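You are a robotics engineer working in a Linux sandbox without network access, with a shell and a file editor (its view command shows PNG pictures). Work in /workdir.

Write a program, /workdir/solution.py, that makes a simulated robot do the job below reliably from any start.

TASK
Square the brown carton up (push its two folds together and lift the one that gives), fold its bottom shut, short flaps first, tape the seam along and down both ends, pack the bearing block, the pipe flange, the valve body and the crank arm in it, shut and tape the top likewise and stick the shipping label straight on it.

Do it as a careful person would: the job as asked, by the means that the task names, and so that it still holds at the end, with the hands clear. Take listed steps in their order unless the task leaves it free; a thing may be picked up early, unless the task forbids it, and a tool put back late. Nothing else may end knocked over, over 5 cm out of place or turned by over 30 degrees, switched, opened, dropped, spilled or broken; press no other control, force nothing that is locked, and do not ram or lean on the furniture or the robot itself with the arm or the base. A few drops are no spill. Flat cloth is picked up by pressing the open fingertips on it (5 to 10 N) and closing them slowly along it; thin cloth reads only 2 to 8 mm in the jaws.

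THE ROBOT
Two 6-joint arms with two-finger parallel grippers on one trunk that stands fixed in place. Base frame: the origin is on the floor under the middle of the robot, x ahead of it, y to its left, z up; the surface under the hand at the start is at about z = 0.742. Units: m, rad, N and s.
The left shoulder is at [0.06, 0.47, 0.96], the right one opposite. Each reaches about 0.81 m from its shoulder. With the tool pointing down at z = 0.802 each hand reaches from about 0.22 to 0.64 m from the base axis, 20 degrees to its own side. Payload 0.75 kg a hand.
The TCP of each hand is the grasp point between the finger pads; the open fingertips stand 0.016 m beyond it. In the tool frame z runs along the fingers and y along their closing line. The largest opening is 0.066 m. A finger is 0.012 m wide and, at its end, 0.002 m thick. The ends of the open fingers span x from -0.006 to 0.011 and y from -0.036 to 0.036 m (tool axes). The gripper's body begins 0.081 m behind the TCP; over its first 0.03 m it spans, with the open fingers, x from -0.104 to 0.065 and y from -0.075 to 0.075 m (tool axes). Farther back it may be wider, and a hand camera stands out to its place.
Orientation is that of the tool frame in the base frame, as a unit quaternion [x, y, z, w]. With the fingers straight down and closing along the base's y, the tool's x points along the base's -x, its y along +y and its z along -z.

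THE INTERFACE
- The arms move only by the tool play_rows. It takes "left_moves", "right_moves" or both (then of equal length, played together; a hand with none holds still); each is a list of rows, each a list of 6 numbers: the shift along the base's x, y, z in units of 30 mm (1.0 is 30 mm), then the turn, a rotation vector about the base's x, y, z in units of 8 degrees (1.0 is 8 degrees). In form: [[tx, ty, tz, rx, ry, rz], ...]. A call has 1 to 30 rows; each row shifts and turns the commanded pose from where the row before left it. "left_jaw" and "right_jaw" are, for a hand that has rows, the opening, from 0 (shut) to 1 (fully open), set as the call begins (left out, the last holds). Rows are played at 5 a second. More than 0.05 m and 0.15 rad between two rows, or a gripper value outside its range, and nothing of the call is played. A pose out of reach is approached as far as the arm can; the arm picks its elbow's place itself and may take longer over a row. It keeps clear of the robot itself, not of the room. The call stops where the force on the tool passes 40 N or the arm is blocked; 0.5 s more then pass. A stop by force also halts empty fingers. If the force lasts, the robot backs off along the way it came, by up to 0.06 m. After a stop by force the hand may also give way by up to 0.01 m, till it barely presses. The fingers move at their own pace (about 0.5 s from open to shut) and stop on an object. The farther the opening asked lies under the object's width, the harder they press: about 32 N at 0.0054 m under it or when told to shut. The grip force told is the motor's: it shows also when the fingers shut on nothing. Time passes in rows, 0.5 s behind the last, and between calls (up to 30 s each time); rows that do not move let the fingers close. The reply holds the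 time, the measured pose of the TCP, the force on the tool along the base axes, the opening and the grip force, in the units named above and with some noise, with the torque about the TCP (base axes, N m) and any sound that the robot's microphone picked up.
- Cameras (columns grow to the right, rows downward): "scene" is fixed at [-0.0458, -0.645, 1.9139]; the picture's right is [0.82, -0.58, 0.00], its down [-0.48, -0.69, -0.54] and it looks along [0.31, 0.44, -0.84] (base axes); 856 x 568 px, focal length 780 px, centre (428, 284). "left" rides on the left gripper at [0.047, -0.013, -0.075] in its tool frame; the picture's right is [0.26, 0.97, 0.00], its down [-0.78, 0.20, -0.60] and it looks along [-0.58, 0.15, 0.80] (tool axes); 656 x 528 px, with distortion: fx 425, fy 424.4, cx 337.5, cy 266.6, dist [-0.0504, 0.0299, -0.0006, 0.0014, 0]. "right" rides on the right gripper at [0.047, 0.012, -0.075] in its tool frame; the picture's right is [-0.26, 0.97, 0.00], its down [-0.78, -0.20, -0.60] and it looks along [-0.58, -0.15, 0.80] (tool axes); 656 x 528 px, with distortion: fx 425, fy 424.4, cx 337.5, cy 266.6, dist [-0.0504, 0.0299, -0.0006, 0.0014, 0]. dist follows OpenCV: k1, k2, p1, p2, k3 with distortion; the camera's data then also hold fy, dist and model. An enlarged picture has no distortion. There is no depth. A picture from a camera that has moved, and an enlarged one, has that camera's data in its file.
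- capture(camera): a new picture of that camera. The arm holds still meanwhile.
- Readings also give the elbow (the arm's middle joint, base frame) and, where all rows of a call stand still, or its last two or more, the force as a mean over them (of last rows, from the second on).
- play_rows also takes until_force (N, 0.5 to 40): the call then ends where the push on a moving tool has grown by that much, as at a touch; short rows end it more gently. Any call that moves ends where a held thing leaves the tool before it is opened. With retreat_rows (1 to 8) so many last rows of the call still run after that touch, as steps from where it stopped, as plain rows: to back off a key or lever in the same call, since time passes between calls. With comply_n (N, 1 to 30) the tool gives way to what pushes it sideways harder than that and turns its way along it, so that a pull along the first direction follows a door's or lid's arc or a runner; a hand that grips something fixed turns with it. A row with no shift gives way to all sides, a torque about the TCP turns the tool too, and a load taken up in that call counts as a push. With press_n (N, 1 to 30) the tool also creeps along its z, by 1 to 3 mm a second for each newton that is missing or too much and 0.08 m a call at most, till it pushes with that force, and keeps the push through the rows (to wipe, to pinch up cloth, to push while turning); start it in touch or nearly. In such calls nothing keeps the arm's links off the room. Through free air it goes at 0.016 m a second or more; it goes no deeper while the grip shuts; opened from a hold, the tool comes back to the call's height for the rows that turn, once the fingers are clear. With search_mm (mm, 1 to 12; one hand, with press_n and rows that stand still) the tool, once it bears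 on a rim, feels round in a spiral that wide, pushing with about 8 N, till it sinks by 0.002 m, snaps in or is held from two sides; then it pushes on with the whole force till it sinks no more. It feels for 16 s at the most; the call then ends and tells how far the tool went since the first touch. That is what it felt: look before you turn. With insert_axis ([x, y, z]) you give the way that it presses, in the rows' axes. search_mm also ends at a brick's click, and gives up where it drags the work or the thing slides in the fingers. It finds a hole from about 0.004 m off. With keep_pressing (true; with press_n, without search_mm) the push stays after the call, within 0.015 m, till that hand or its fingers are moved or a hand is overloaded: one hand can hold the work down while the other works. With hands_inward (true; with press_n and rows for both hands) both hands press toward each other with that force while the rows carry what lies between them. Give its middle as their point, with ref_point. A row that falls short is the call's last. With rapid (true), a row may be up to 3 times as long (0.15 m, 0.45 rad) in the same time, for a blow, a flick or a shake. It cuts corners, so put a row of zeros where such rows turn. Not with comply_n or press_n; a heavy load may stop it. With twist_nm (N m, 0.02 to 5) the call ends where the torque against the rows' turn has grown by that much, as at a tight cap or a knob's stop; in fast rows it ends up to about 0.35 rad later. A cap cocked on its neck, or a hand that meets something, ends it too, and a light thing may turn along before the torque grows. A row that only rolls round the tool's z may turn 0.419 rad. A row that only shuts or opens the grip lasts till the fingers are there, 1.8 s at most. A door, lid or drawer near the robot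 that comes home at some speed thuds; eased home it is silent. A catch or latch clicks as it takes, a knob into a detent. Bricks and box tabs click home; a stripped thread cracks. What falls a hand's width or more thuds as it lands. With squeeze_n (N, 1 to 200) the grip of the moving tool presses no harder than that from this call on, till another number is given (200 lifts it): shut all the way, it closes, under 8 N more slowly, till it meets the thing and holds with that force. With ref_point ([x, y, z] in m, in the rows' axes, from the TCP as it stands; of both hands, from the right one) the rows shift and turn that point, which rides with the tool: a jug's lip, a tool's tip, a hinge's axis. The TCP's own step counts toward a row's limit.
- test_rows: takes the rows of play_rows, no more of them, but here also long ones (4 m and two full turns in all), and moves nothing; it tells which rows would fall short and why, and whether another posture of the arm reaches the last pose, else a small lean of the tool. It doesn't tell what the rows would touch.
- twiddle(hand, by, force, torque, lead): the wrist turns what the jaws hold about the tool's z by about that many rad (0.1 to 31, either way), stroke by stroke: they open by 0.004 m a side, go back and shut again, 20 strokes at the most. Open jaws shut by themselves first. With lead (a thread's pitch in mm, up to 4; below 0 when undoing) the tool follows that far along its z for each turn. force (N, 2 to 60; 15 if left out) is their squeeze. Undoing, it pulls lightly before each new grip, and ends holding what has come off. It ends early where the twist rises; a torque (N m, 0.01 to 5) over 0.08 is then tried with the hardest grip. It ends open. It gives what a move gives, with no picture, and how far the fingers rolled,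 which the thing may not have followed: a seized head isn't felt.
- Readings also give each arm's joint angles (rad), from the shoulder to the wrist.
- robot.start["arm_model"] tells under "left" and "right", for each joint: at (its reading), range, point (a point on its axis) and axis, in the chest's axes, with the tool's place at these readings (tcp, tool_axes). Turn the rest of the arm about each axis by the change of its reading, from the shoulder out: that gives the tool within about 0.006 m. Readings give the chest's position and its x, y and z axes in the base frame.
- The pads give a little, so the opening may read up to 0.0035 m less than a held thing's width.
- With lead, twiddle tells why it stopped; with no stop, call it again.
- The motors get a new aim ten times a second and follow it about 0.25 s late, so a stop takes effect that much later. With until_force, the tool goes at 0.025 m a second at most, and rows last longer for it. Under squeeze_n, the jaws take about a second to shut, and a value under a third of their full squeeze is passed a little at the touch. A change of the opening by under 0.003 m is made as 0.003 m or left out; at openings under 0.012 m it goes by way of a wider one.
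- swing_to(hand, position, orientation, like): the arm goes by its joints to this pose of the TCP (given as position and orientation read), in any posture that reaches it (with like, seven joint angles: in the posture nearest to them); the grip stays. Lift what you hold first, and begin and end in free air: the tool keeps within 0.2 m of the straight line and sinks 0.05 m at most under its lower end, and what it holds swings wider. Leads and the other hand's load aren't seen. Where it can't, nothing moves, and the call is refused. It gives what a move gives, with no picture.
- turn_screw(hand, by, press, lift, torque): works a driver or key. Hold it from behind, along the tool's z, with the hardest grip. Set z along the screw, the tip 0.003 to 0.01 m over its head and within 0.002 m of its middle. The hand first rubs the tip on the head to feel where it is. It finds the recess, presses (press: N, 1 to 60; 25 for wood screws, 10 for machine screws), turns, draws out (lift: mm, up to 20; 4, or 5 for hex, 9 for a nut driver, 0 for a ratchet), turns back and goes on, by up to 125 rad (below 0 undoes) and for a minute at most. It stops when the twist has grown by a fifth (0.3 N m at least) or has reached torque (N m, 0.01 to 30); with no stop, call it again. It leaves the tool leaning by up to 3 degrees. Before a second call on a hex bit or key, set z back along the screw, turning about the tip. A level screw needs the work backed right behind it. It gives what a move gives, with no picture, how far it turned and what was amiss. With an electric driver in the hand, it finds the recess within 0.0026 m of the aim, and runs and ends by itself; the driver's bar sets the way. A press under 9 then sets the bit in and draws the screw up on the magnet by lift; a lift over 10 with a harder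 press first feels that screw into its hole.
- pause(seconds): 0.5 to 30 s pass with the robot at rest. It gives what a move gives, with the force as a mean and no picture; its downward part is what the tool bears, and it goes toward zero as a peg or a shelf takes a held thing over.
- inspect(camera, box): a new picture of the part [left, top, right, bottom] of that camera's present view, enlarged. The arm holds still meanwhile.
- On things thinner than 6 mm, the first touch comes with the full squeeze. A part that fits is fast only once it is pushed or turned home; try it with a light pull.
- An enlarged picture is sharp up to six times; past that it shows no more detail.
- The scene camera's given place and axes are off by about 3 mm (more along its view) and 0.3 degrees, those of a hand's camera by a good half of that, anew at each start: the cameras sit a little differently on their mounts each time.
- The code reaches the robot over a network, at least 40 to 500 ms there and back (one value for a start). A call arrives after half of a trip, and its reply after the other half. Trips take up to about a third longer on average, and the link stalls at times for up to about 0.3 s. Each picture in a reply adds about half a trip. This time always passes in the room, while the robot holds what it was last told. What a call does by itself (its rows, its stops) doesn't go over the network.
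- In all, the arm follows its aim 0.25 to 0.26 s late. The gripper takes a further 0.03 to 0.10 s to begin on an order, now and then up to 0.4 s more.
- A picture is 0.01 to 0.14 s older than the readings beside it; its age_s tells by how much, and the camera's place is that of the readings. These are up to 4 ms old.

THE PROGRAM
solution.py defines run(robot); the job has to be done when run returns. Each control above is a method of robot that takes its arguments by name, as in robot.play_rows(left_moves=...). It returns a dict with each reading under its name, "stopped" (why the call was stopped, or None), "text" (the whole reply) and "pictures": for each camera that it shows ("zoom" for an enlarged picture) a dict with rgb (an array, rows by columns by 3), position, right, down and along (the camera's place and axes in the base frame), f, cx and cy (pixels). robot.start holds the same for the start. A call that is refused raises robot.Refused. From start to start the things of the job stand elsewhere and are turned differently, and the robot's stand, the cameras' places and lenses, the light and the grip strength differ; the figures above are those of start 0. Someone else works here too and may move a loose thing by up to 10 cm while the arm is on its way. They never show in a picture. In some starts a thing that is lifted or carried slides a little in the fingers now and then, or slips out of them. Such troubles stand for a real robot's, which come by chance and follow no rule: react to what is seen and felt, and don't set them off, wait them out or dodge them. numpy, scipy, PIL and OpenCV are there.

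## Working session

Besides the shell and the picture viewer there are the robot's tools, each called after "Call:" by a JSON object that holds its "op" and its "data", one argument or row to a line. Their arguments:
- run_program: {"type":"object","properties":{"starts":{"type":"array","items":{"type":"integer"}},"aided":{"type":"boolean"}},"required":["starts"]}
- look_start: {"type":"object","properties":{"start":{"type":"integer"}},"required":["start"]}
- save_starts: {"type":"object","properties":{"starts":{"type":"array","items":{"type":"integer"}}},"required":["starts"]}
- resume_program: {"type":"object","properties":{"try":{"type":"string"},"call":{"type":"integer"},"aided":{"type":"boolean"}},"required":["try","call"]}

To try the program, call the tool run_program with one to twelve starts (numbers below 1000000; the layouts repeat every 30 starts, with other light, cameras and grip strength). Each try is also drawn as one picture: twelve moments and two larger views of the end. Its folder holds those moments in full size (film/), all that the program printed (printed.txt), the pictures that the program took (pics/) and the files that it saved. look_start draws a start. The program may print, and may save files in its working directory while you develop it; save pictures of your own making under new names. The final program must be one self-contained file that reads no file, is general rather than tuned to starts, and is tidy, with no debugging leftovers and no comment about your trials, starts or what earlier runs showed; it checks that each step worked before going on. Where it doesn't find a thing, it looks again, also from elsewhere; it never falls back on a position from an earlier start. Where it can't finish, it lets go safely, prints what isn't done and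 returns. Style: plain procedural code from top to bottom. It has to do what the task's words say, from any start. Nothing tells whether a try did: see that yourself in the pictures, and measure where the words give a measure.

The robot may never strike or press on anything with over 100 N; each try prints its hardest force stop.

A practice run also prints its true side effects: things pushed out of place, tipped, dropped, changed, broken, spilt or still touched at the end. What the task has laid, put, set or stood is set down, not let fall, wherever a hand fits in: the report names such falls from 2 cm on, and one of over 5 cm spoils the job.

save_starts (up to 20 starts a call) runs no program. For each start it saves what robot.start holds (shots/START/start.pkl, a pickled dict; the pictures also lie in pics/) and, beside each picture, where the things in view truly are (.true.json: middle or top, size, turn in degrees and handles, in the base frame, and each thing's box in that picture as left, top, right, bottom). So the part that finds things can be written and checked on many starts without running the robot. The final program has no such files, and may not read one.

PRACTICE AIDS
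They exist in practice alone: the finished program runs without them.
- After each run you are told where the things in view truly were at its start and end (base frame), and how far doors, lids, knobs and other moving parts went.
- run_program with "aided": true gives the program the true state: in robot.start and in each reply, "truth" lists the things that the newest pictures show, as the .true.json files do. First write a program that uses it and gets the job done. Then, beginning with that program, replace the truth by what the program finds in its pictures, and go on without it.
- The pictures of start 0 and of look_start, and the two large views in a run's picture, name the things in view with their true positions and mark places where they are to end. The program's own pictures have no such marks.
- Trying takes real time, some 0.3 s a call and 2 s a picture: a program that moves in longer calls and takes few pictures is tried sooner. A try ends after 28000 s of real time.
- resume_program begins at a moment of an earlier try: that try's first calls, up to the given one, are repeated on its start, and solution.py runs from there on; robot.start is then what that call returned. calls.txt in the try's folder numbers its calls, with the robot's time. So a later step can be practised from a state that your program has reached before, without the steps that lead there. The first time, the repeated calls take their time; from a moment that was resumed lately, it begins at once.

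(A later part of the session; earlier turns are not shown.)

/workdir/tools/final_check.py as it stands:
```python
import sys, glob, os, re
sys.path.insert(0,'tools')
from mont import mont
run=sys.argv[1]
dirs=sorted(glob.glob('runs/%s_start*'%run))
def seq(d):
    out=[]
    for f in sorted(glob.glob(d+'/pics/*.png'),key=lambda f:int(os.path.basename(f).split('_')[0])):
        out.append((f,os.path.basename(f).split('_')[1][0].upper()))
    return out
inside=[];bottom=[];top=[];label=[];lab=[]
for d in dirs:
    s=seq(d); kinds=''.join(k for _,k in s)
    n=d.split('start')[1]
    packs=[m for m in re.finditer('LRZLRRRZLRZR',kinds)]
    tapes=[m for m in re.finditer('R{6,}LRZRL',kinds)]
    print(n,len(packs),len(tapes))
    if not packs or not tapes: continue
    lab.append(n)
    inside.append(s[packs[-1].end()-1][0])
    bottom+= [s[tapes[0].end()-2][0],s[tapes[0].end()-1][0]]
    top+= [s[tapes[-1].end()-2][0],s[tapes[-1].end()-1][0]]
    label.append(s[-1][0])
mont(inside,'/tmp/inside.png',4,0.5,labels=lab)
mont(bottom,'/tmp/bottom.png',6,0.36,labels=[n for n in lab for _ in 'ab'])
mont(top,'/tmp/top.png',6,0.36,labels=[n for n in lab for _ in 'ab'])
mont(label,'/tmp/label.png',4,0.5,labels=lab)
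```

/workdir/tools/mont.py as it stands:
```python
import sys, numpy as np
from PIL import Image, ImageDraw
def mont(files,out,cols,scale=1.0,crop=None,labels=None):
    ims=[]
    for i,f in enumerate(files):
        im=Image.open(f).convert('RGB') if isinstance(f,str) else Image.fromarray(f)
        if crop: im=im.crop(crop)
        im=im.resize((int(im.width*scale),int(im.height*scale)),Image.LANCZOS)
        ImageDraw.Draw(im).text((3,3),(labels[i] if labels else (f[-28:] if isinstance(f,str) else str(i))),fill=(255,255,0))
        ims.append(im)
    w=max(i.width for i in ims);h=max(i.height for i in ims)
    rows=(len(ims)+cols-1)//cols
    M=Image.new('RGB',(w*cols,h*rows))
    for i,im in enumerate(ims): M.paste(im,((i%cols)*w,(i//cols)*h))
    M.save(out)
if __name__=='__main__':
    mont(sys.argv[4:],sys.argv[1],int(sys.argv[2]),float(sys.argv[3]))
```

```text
truly, at the start (base frame, m): brown carton middle [0.392, 0.085, 0.744], turned -90.0 degrees; bearing block middle [0.326, 0.352, 0.754], turned -139.0 degrees; brown carton inside top [0.348, 0.085, 0.82], turned -90.0 degrees; pipe flange middle [0.32, -0.349, 0.756], turned 12.0 degrees; valve body middle [0.495, 0.447, 0.757], turned -19.0 degrees; crank arm middle [0.325, -0.44, 0.752], turned -29.0 degrees; shipping label middle [0.443, 0.329, 0.815], turned -101.0 degrees; label feeder middle [0.468, 0.324, 0.777], turned -101.0 degrees; brown carton back bottom flap middle [0.305, -0.066, 0.753], turned to 0.0 degrees (shut 90.0, open 0.0); brown carton back wall middle [0.394, -0.065, 0.753], turned to 178.0 degrees (shut 90.0, open 0.0); brown carton back top flap middle [0.482, -0.064, 0.753], turned to 0.0 degrees (shut 90.0, open 0.0); brown carton front bottom flap middle [0.304, 0.084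, 0.744], turned to 0.0 degrees (shut 90.0, open 0.0); brown carton left wall middle [0.392, 0.12, 0.75], turned to 2.0 degrees (shut 90.0, open 0.0); brown carton left bottom flap middle [0.307, 0.119, 0.75], turned to 0.0 degrees (shut 90.0, open 0.0); brown carton left top flap middle [0.477, 0.121, 0.75], turned to 0.0 degrees (shut 90.0, open 0.0); brown carton front top flap middle [0.481, 0.086, 0.744], turned to 0.0 degrees (shut 90.0, open 0.0)
truly, at the end (base frame, m): brown carton middle [0.379, 0.037, 0.794], turned -26.0 degrees; shipping label middle [0.364, -0.002, 0.847], turned -116.0 degrees; label feeder middle [0.468, 0.324, 0.777], turned -101.0 degrees; brown carton back wall middle [0.316, -0.104, 0.794], turned to 91.7 degrees (shut 90.0, open 0.0); brown carton back top flap middle [0.333, -0.069, 0.845], turned to 89.8 degrees (shut 90.0, open 0.0); red tape gun middle [0.55, -0.351, 0.769], turned 2.0 degrees; brown carton right top flap middle [0.414, -0.067, 0.838], turned to 94.6 degrees (shut 90.0, open 0.0); brown carton right wall middle [0.448, -0.082, 0.794], turned to 88.3 degrees (shut 90.0, open 0.0); brown carton left top flap middle [0.282, 0.0, 0.841], turned to 90.0 degrees (shut 90.0, open 0.0); brown carton front top flap middle [0.363, 0.002, 0.845], turned to 90.3 degrees (shut 90.0, open 0.0); brown carton left wall middle [0.247, 0.015, 0.794], turned to 88.3 degrees (shut 90.0, open 0.0)
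truly, parts that move: brown carton back bottom flap turns from 90 (shut) to 0 (open) degrees: 0 at the start, -0.1 to 90.4 on the way, 90 at the end; brown carton back wall turns from 90 (shut) to 0 (open) degrees: 178 at the start, 45 to 178 on the way, 91.7 at the end; brown carton back top flap turns from 90 (shut) to 0 (open) degrees: 0 at the start, -81.2 to 90.5 on the way, 89.8 at the end; brown carton front bottom flap turns from 90 (shut) to 0 (open) degrees: 0 at the start, -4.5 to 90.4 on the way, 90 at the end; brown carton left wall turns from 90 (shut) to 0 (open) degrees: 2 at the start, 2 to 135 on the way, 88.3 at the end; brown carton left bottom flap turns from 90 (shut) to 0 (open) degrees: 0 at the start, 0 to 151.1 on the way, 89.7 at the end; brown carton left top flap turns from 90 (shut) to 0 (open) degrees: 0 at the start, 0 to 138.6 on the way, 90 at the end; brown carton front top flap turns from 90 (shut) to 0 (open) degrees: 0 at the start, -82 to 90.4 on the way, 90.3 at the end
it found no way there; nothing moved
the arms were stopped in row 9 (right hand): the held thing left the tool; the commanded pose is now the measured one
the tape gun has slipped out of the hand
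the arms were stopped, since the controller broke the call off; the robot may have moved
The carton is packed, taped and labelled.

start 9026: the program ran to its end; ended at 1465 s after 859 calls; force stops 0; side effects: none; picture: runs/136_start9026/film.png
truly, at the start (base frame, m): brown carton middle [0.427, -0.051, 0.744], turned -75.0 degrees; bearing block middle [0.389, 0.364, 0.754], turned 95.0 degrees; brown carton inside top [0.384, -0.063, 0.82], turned -75.0 degrees; pipe flange middle [0.344, -0.329, 0.756], turned -77.0 degrees; valve body middle [0.291, 0.335, 0.757], turned 54.0 degrees; crank arm middle [0.331, -0.485, 0.752], turned 72.0 degrees; shipping label middle [0.508, 0.27, 0.815], turned -92.0 degrees; brown carton front bottom flap middle [0.341, -0.074, 0.744], turned to 0.0 degrees (shut 90.0, open 0.0); brown carton back bottom flap middle [0.379, -0.219, 0.753], turned to 0.0 degrees (shut 90.0, open 0.0); brown carton left bottom flap middle [0.336, -0.039, 0.75], turned to 0.0 degrees (shut 90.0, open 0.0); brown carton back wall middle [0.465, -0.196, 0.753], turned to 178.0 degrees (shut 90.0, open 0.0); brown carton left wall middle [0.418, -0.017, 0.75], turned to 2.0 degrees (shut 90.0, open 0.0); label feeder middle [0.534, 0.269, 0.777], turned -92.0 degrees; brown carton left top flap middle [0.5, 0.005, 0.75], turned to 0.0 degrees (shut 90.0, open 0.0); brown carton front top flap middle [0.513, -0.028, 0.744], turned to 0.0 degrees (shut 90.0, open 0.0); brown carton back top flap middle [0.551, -0.173, 0.753], turned to 0.0 degrees (shut 90.0, open 0.0)
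truly, at the end (base frame, m): brown carton middle [0.382, 0.051, 0.794], turned -24.0 degrees; shipping label middle [0.37, 0.013, 0.847], turned -114.0 degrees; brown carton back wall middle [0.325, -0.092, 0.794], turned to 92.4 degrees (shut 90.0, open 0.0); label feeder middle [0.534, 0.269, 0.777], turned -92.0 degrees; brown carton back top flap middle [0.34, -0.057, 0.845], turned to 89.6 degrees (shut 90.0, open 0.0); red tape gun middle [0.553, -0.405, 0.769], turned -10.0 degrees; brown carton right top flap middle [0.42, -0.052, 0.841], turned to 90.0 degrees (shut 90.0, open 0.0); brown carton left top flap middle [0.287, 0.011, 0.841], turned to 90.0 degrees (shut 90.0, open 0.0); brown carton front top flap middle [0.366, 0.016, 0.845], turned to 90.3 degrees (shut 90.0, open 0.0); brown carton left wall middle [0.251, 0.025, 0.794], turned to 87.6 degrees (shut 90.0, open 0.0); brown carton back bottom flap middle [0.34, -0.057, 0.744], turned to 90.0 degrees (shut 90.0, open 0.0); brown carton right wall middle [0.455, -0.067, 0.794], turned to 87.6 degrees (shut 90.0, open 0.0)
truly, parts that move: brown carton front bottom flap turns from 90 (shut) to 0 (open) degrees: 0 at the start, 0 to 90.3 on the way, 90 at the end; brown carton back bottom flap turns from 90 (shut) to 0 (open) degrees: 0 at the start, 0 to 90.3 on the way, 90 at the end; brown carton left bottom flap turns from 90 (shut) to 0 (open) degrees: 0 at the start, 0 to 144.7 on the way, 89.7 at the end; brown carton back wall turns from 90 (shut) to 0 (open) degrees: 178 at the start, 45 to 178 on the way, 92.4 at the end; brown carton left wall turns from 90 (shut) to 0 (open) degrees: 2 at the start, 2 to 135 on the way, 87.6 at the end; brown carton left top flap turns from 90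 (shut) to 0 (open) degrees: 0 at the start, 0 to 145 on the way, 90 at the end; brown carton front top flap turns from 90 (shut) to 0 (open) degrees: 0 at the start, -83.8 to 90.3 on the way, 90.3 at the end; brown carton back top flap turns from 90 (shut) to 0 (open) degrees: 0 at the start, -82.1 to 90.3 on the way, 89.6 at the end
The carton is packed, taped and labelled.

start 9028: the program ran to its end; ended at 1545 s after 846 calls; force stops 0; side effects: none; picture: runs/136_start9028/film.png
truly, at the start (base frame, m): brown carton middle [0.498, 0.044, 0.744], turned -88.0 degrees; bearing block middle [0.404, 0.466, 0.754], turned -52.0 degrees; brown carton inside top [0.453, 0.043, 0.82], turned -88.0 degrees; pipe flange middle [0.354, -0.27, 0.756], turned 21.0 degrees; valve body middle [0.386, 0.313, 0.757], turned -41.0 degrees; crank arm middle [0.401, -0.471, 0.752], turned 84.0 degrees; shipping label middle [0.544, 0.333, 0.815], turned -95.0 degrees; brown carton back bottom flap middle [0.414, -0.109, 0.753], turned to 0.0 degrees (shut 90.0, open 0.0); brown carton front bottom flap middle [0.409, 0.041, 0.744], turned to 0.0 degrees (shut 90.0, open 0.0); brown carton back wall middle [0.503, -0.105, 0.753], turned to 178.0 degrees (shut 90.0, open 0.0); brown carton left bottom flap middle [0.412, 0.076, 0.75], turned to 0.0 degrees (shut 90.0, open 0.0); brown carton left wall middle [0.497, 0.08, 0.75], turned to 2.0 degrees (shut 90.0, open 0.0); brown carton back top flap middle [0.592, -0.102, 0.753], turned to 0.0 degrees (shut 90.0, open 0.0); label feeder middle [0.57, 0.331, 0.777], turned -95.0 degrees; brown carton front top flap middle [0.587, 0.048, 0.744], turned to 0.0 degrees (shut 90.0, open 0.0); brown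 carton left top flap middle [0.581, 0.083, 0.75], turned to 0.0 degrees (shut 90.0, open 0.0)
truly, at the end (base frame, m): brown carton middle [0.455, 0.069, 0.794], turned -22.0 degrees; shipping label middle [0.441, 0.029, 0.847], turned -112.0 degrees; label feeder middle [0.57, 0.331, 0.777], turned -95.0 degrees; brown carton back wall middle [0.4, -0.074, 0.794], turned to 90.8 degrees (shut 90.0, open 0.0); brown carton left top flap middle [0.359, 0.025, 0.841], turned to 90.0 degrees (shut 90.0, open 0.0); brown carton left wall middle [0.324, 0.039, 0.794], turned to 89.2 degrees (shut 90.0, open 0.0); brown carton back top flap middle [0.414, -0.039, 0.845], turned to 89.9 degrees (shut 90.0, open 0.0); red tape gun middle [0.595, -0.362, 0.769], turned -7.0 degrees; brown carton front top flap middle [0.441, 0.034, 0.845], turned to 90.3 degrees (shut 90.0, open 0.0)
truly, parts that move: brown carton back bottom flap turns from 90 (shut) to 0 (open) degrees: 0 at the start, -2.3 to 90.3 on the way, 90 at the end; brown carton front bottom flap turns from 90 (shut) to 0 (open) degrees: 0 at the start, -2.2 to 90.3 on the way, 90 at the end; brown carton back wall turns from 90 (shut) to 0 (open) degrees: 178 at the start, 45 to 178 on the way, 90.8 at the end; brown carton left bottom flap turns from 90 (shut) to 0 (open) degrees: 0 at the start, 0 to 146.8 on the way, 89.7 at the end; brown carton left wall turns from 90 (shut) to 0 (open) degrees: 2 at the start, 2 to 135 on the way, 89.2 at the end; brown carton back top flap turns from 90 (shut) to 0 (open) degrees: 0 at the start, -80.8 to 90.3 on the way, 89.9 at the end; brown carton front top flap turns from 90 (shut) to 0 (open) degrees: 0 at the start, -85.7 to 90.3 on the way, 90.3 at the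 end; brown carton left top flap turns from 90 (shut) to 0 (open) degrees: 0 at the start, 0 to 146.3 on the way, 90 at the end
The carton is packed, taped and labelled.
```

```bash
cd /workdir && md5sum solution.py tools/built_136.py && python3 tools/final_check.py 136 && python3 tools/mont.py /tmp/all.png 2 0.7 /tmp/inside.png /tmp/bottom.png /tmp/top.png /tmp/label.png
```

```text
10f4c6b8d49ec435edd4f6039b0eb4d1  solution.py
10f4c6b8d49ec435edd4f6039b0eb4d1  tools/built_136.py
9001 2 2
9003 2 2
9006 2 2
9008 1 1
9011 2 2
9013 2 2
9016 2 2
9018 2 2
9020 2 2
9023 2 2
9026 2 2
9028 2 2
```

View /tmp/all.png

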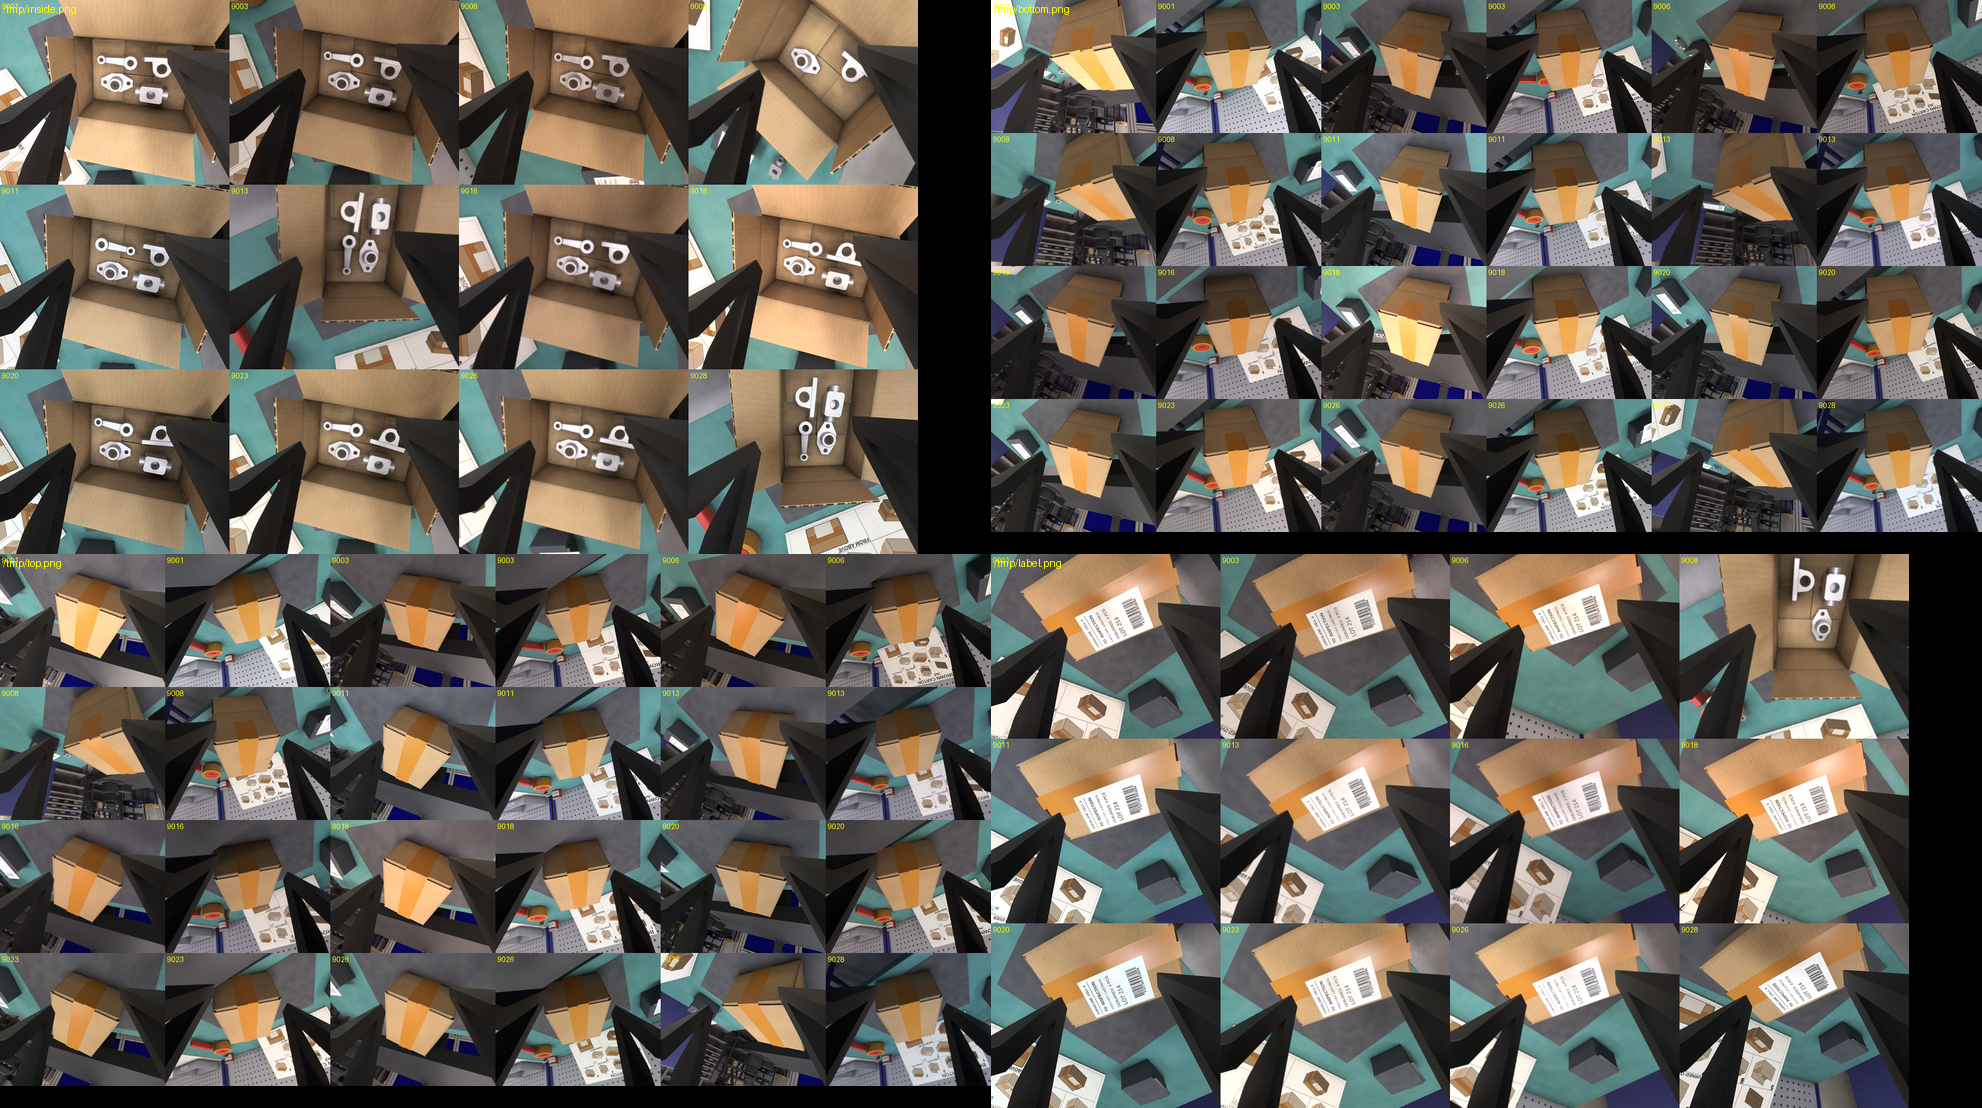

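View /workdir/runs/136_start9008/film.png

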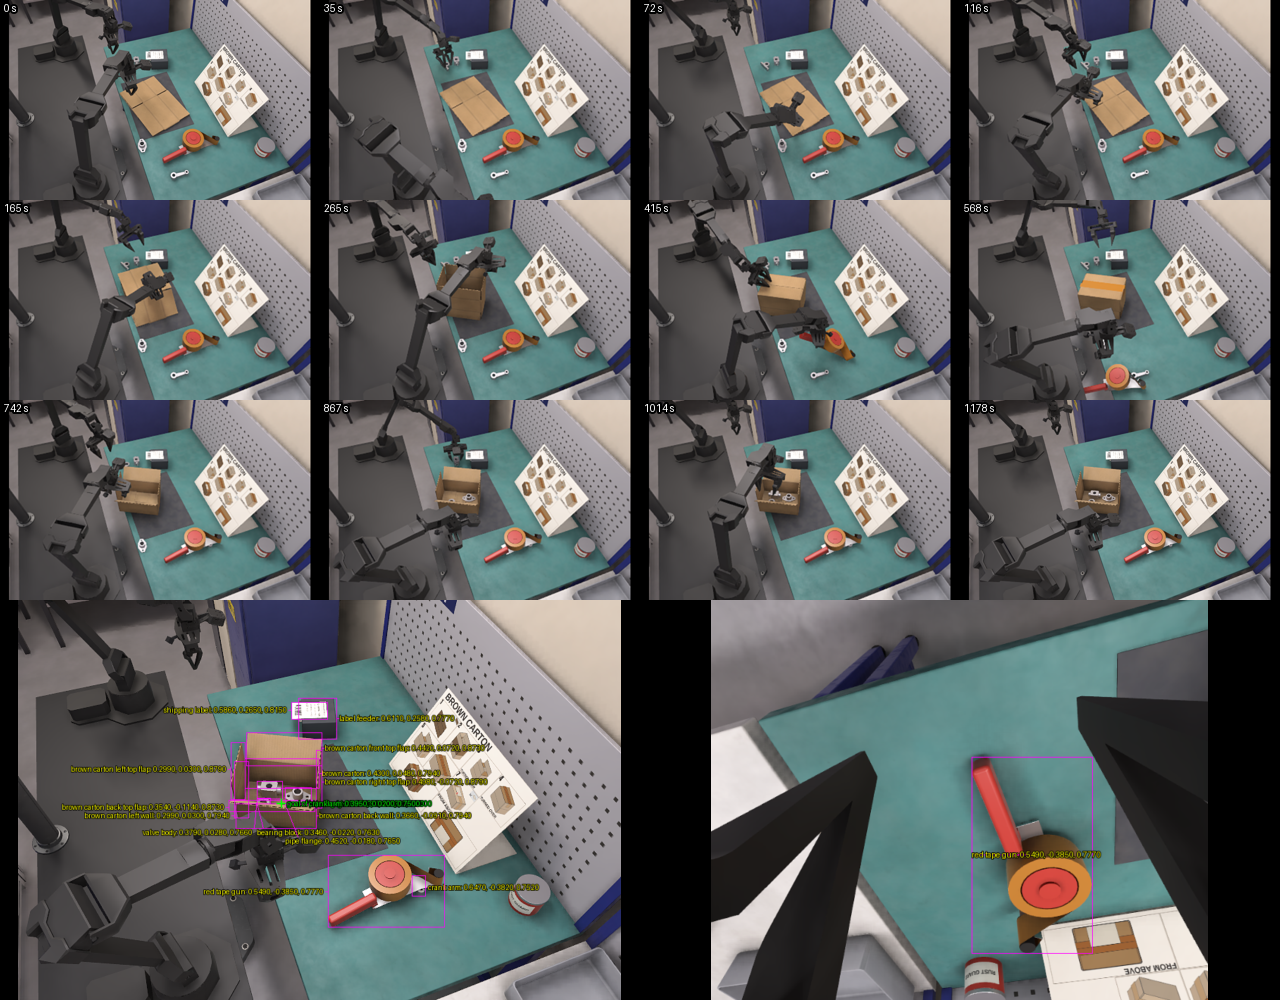

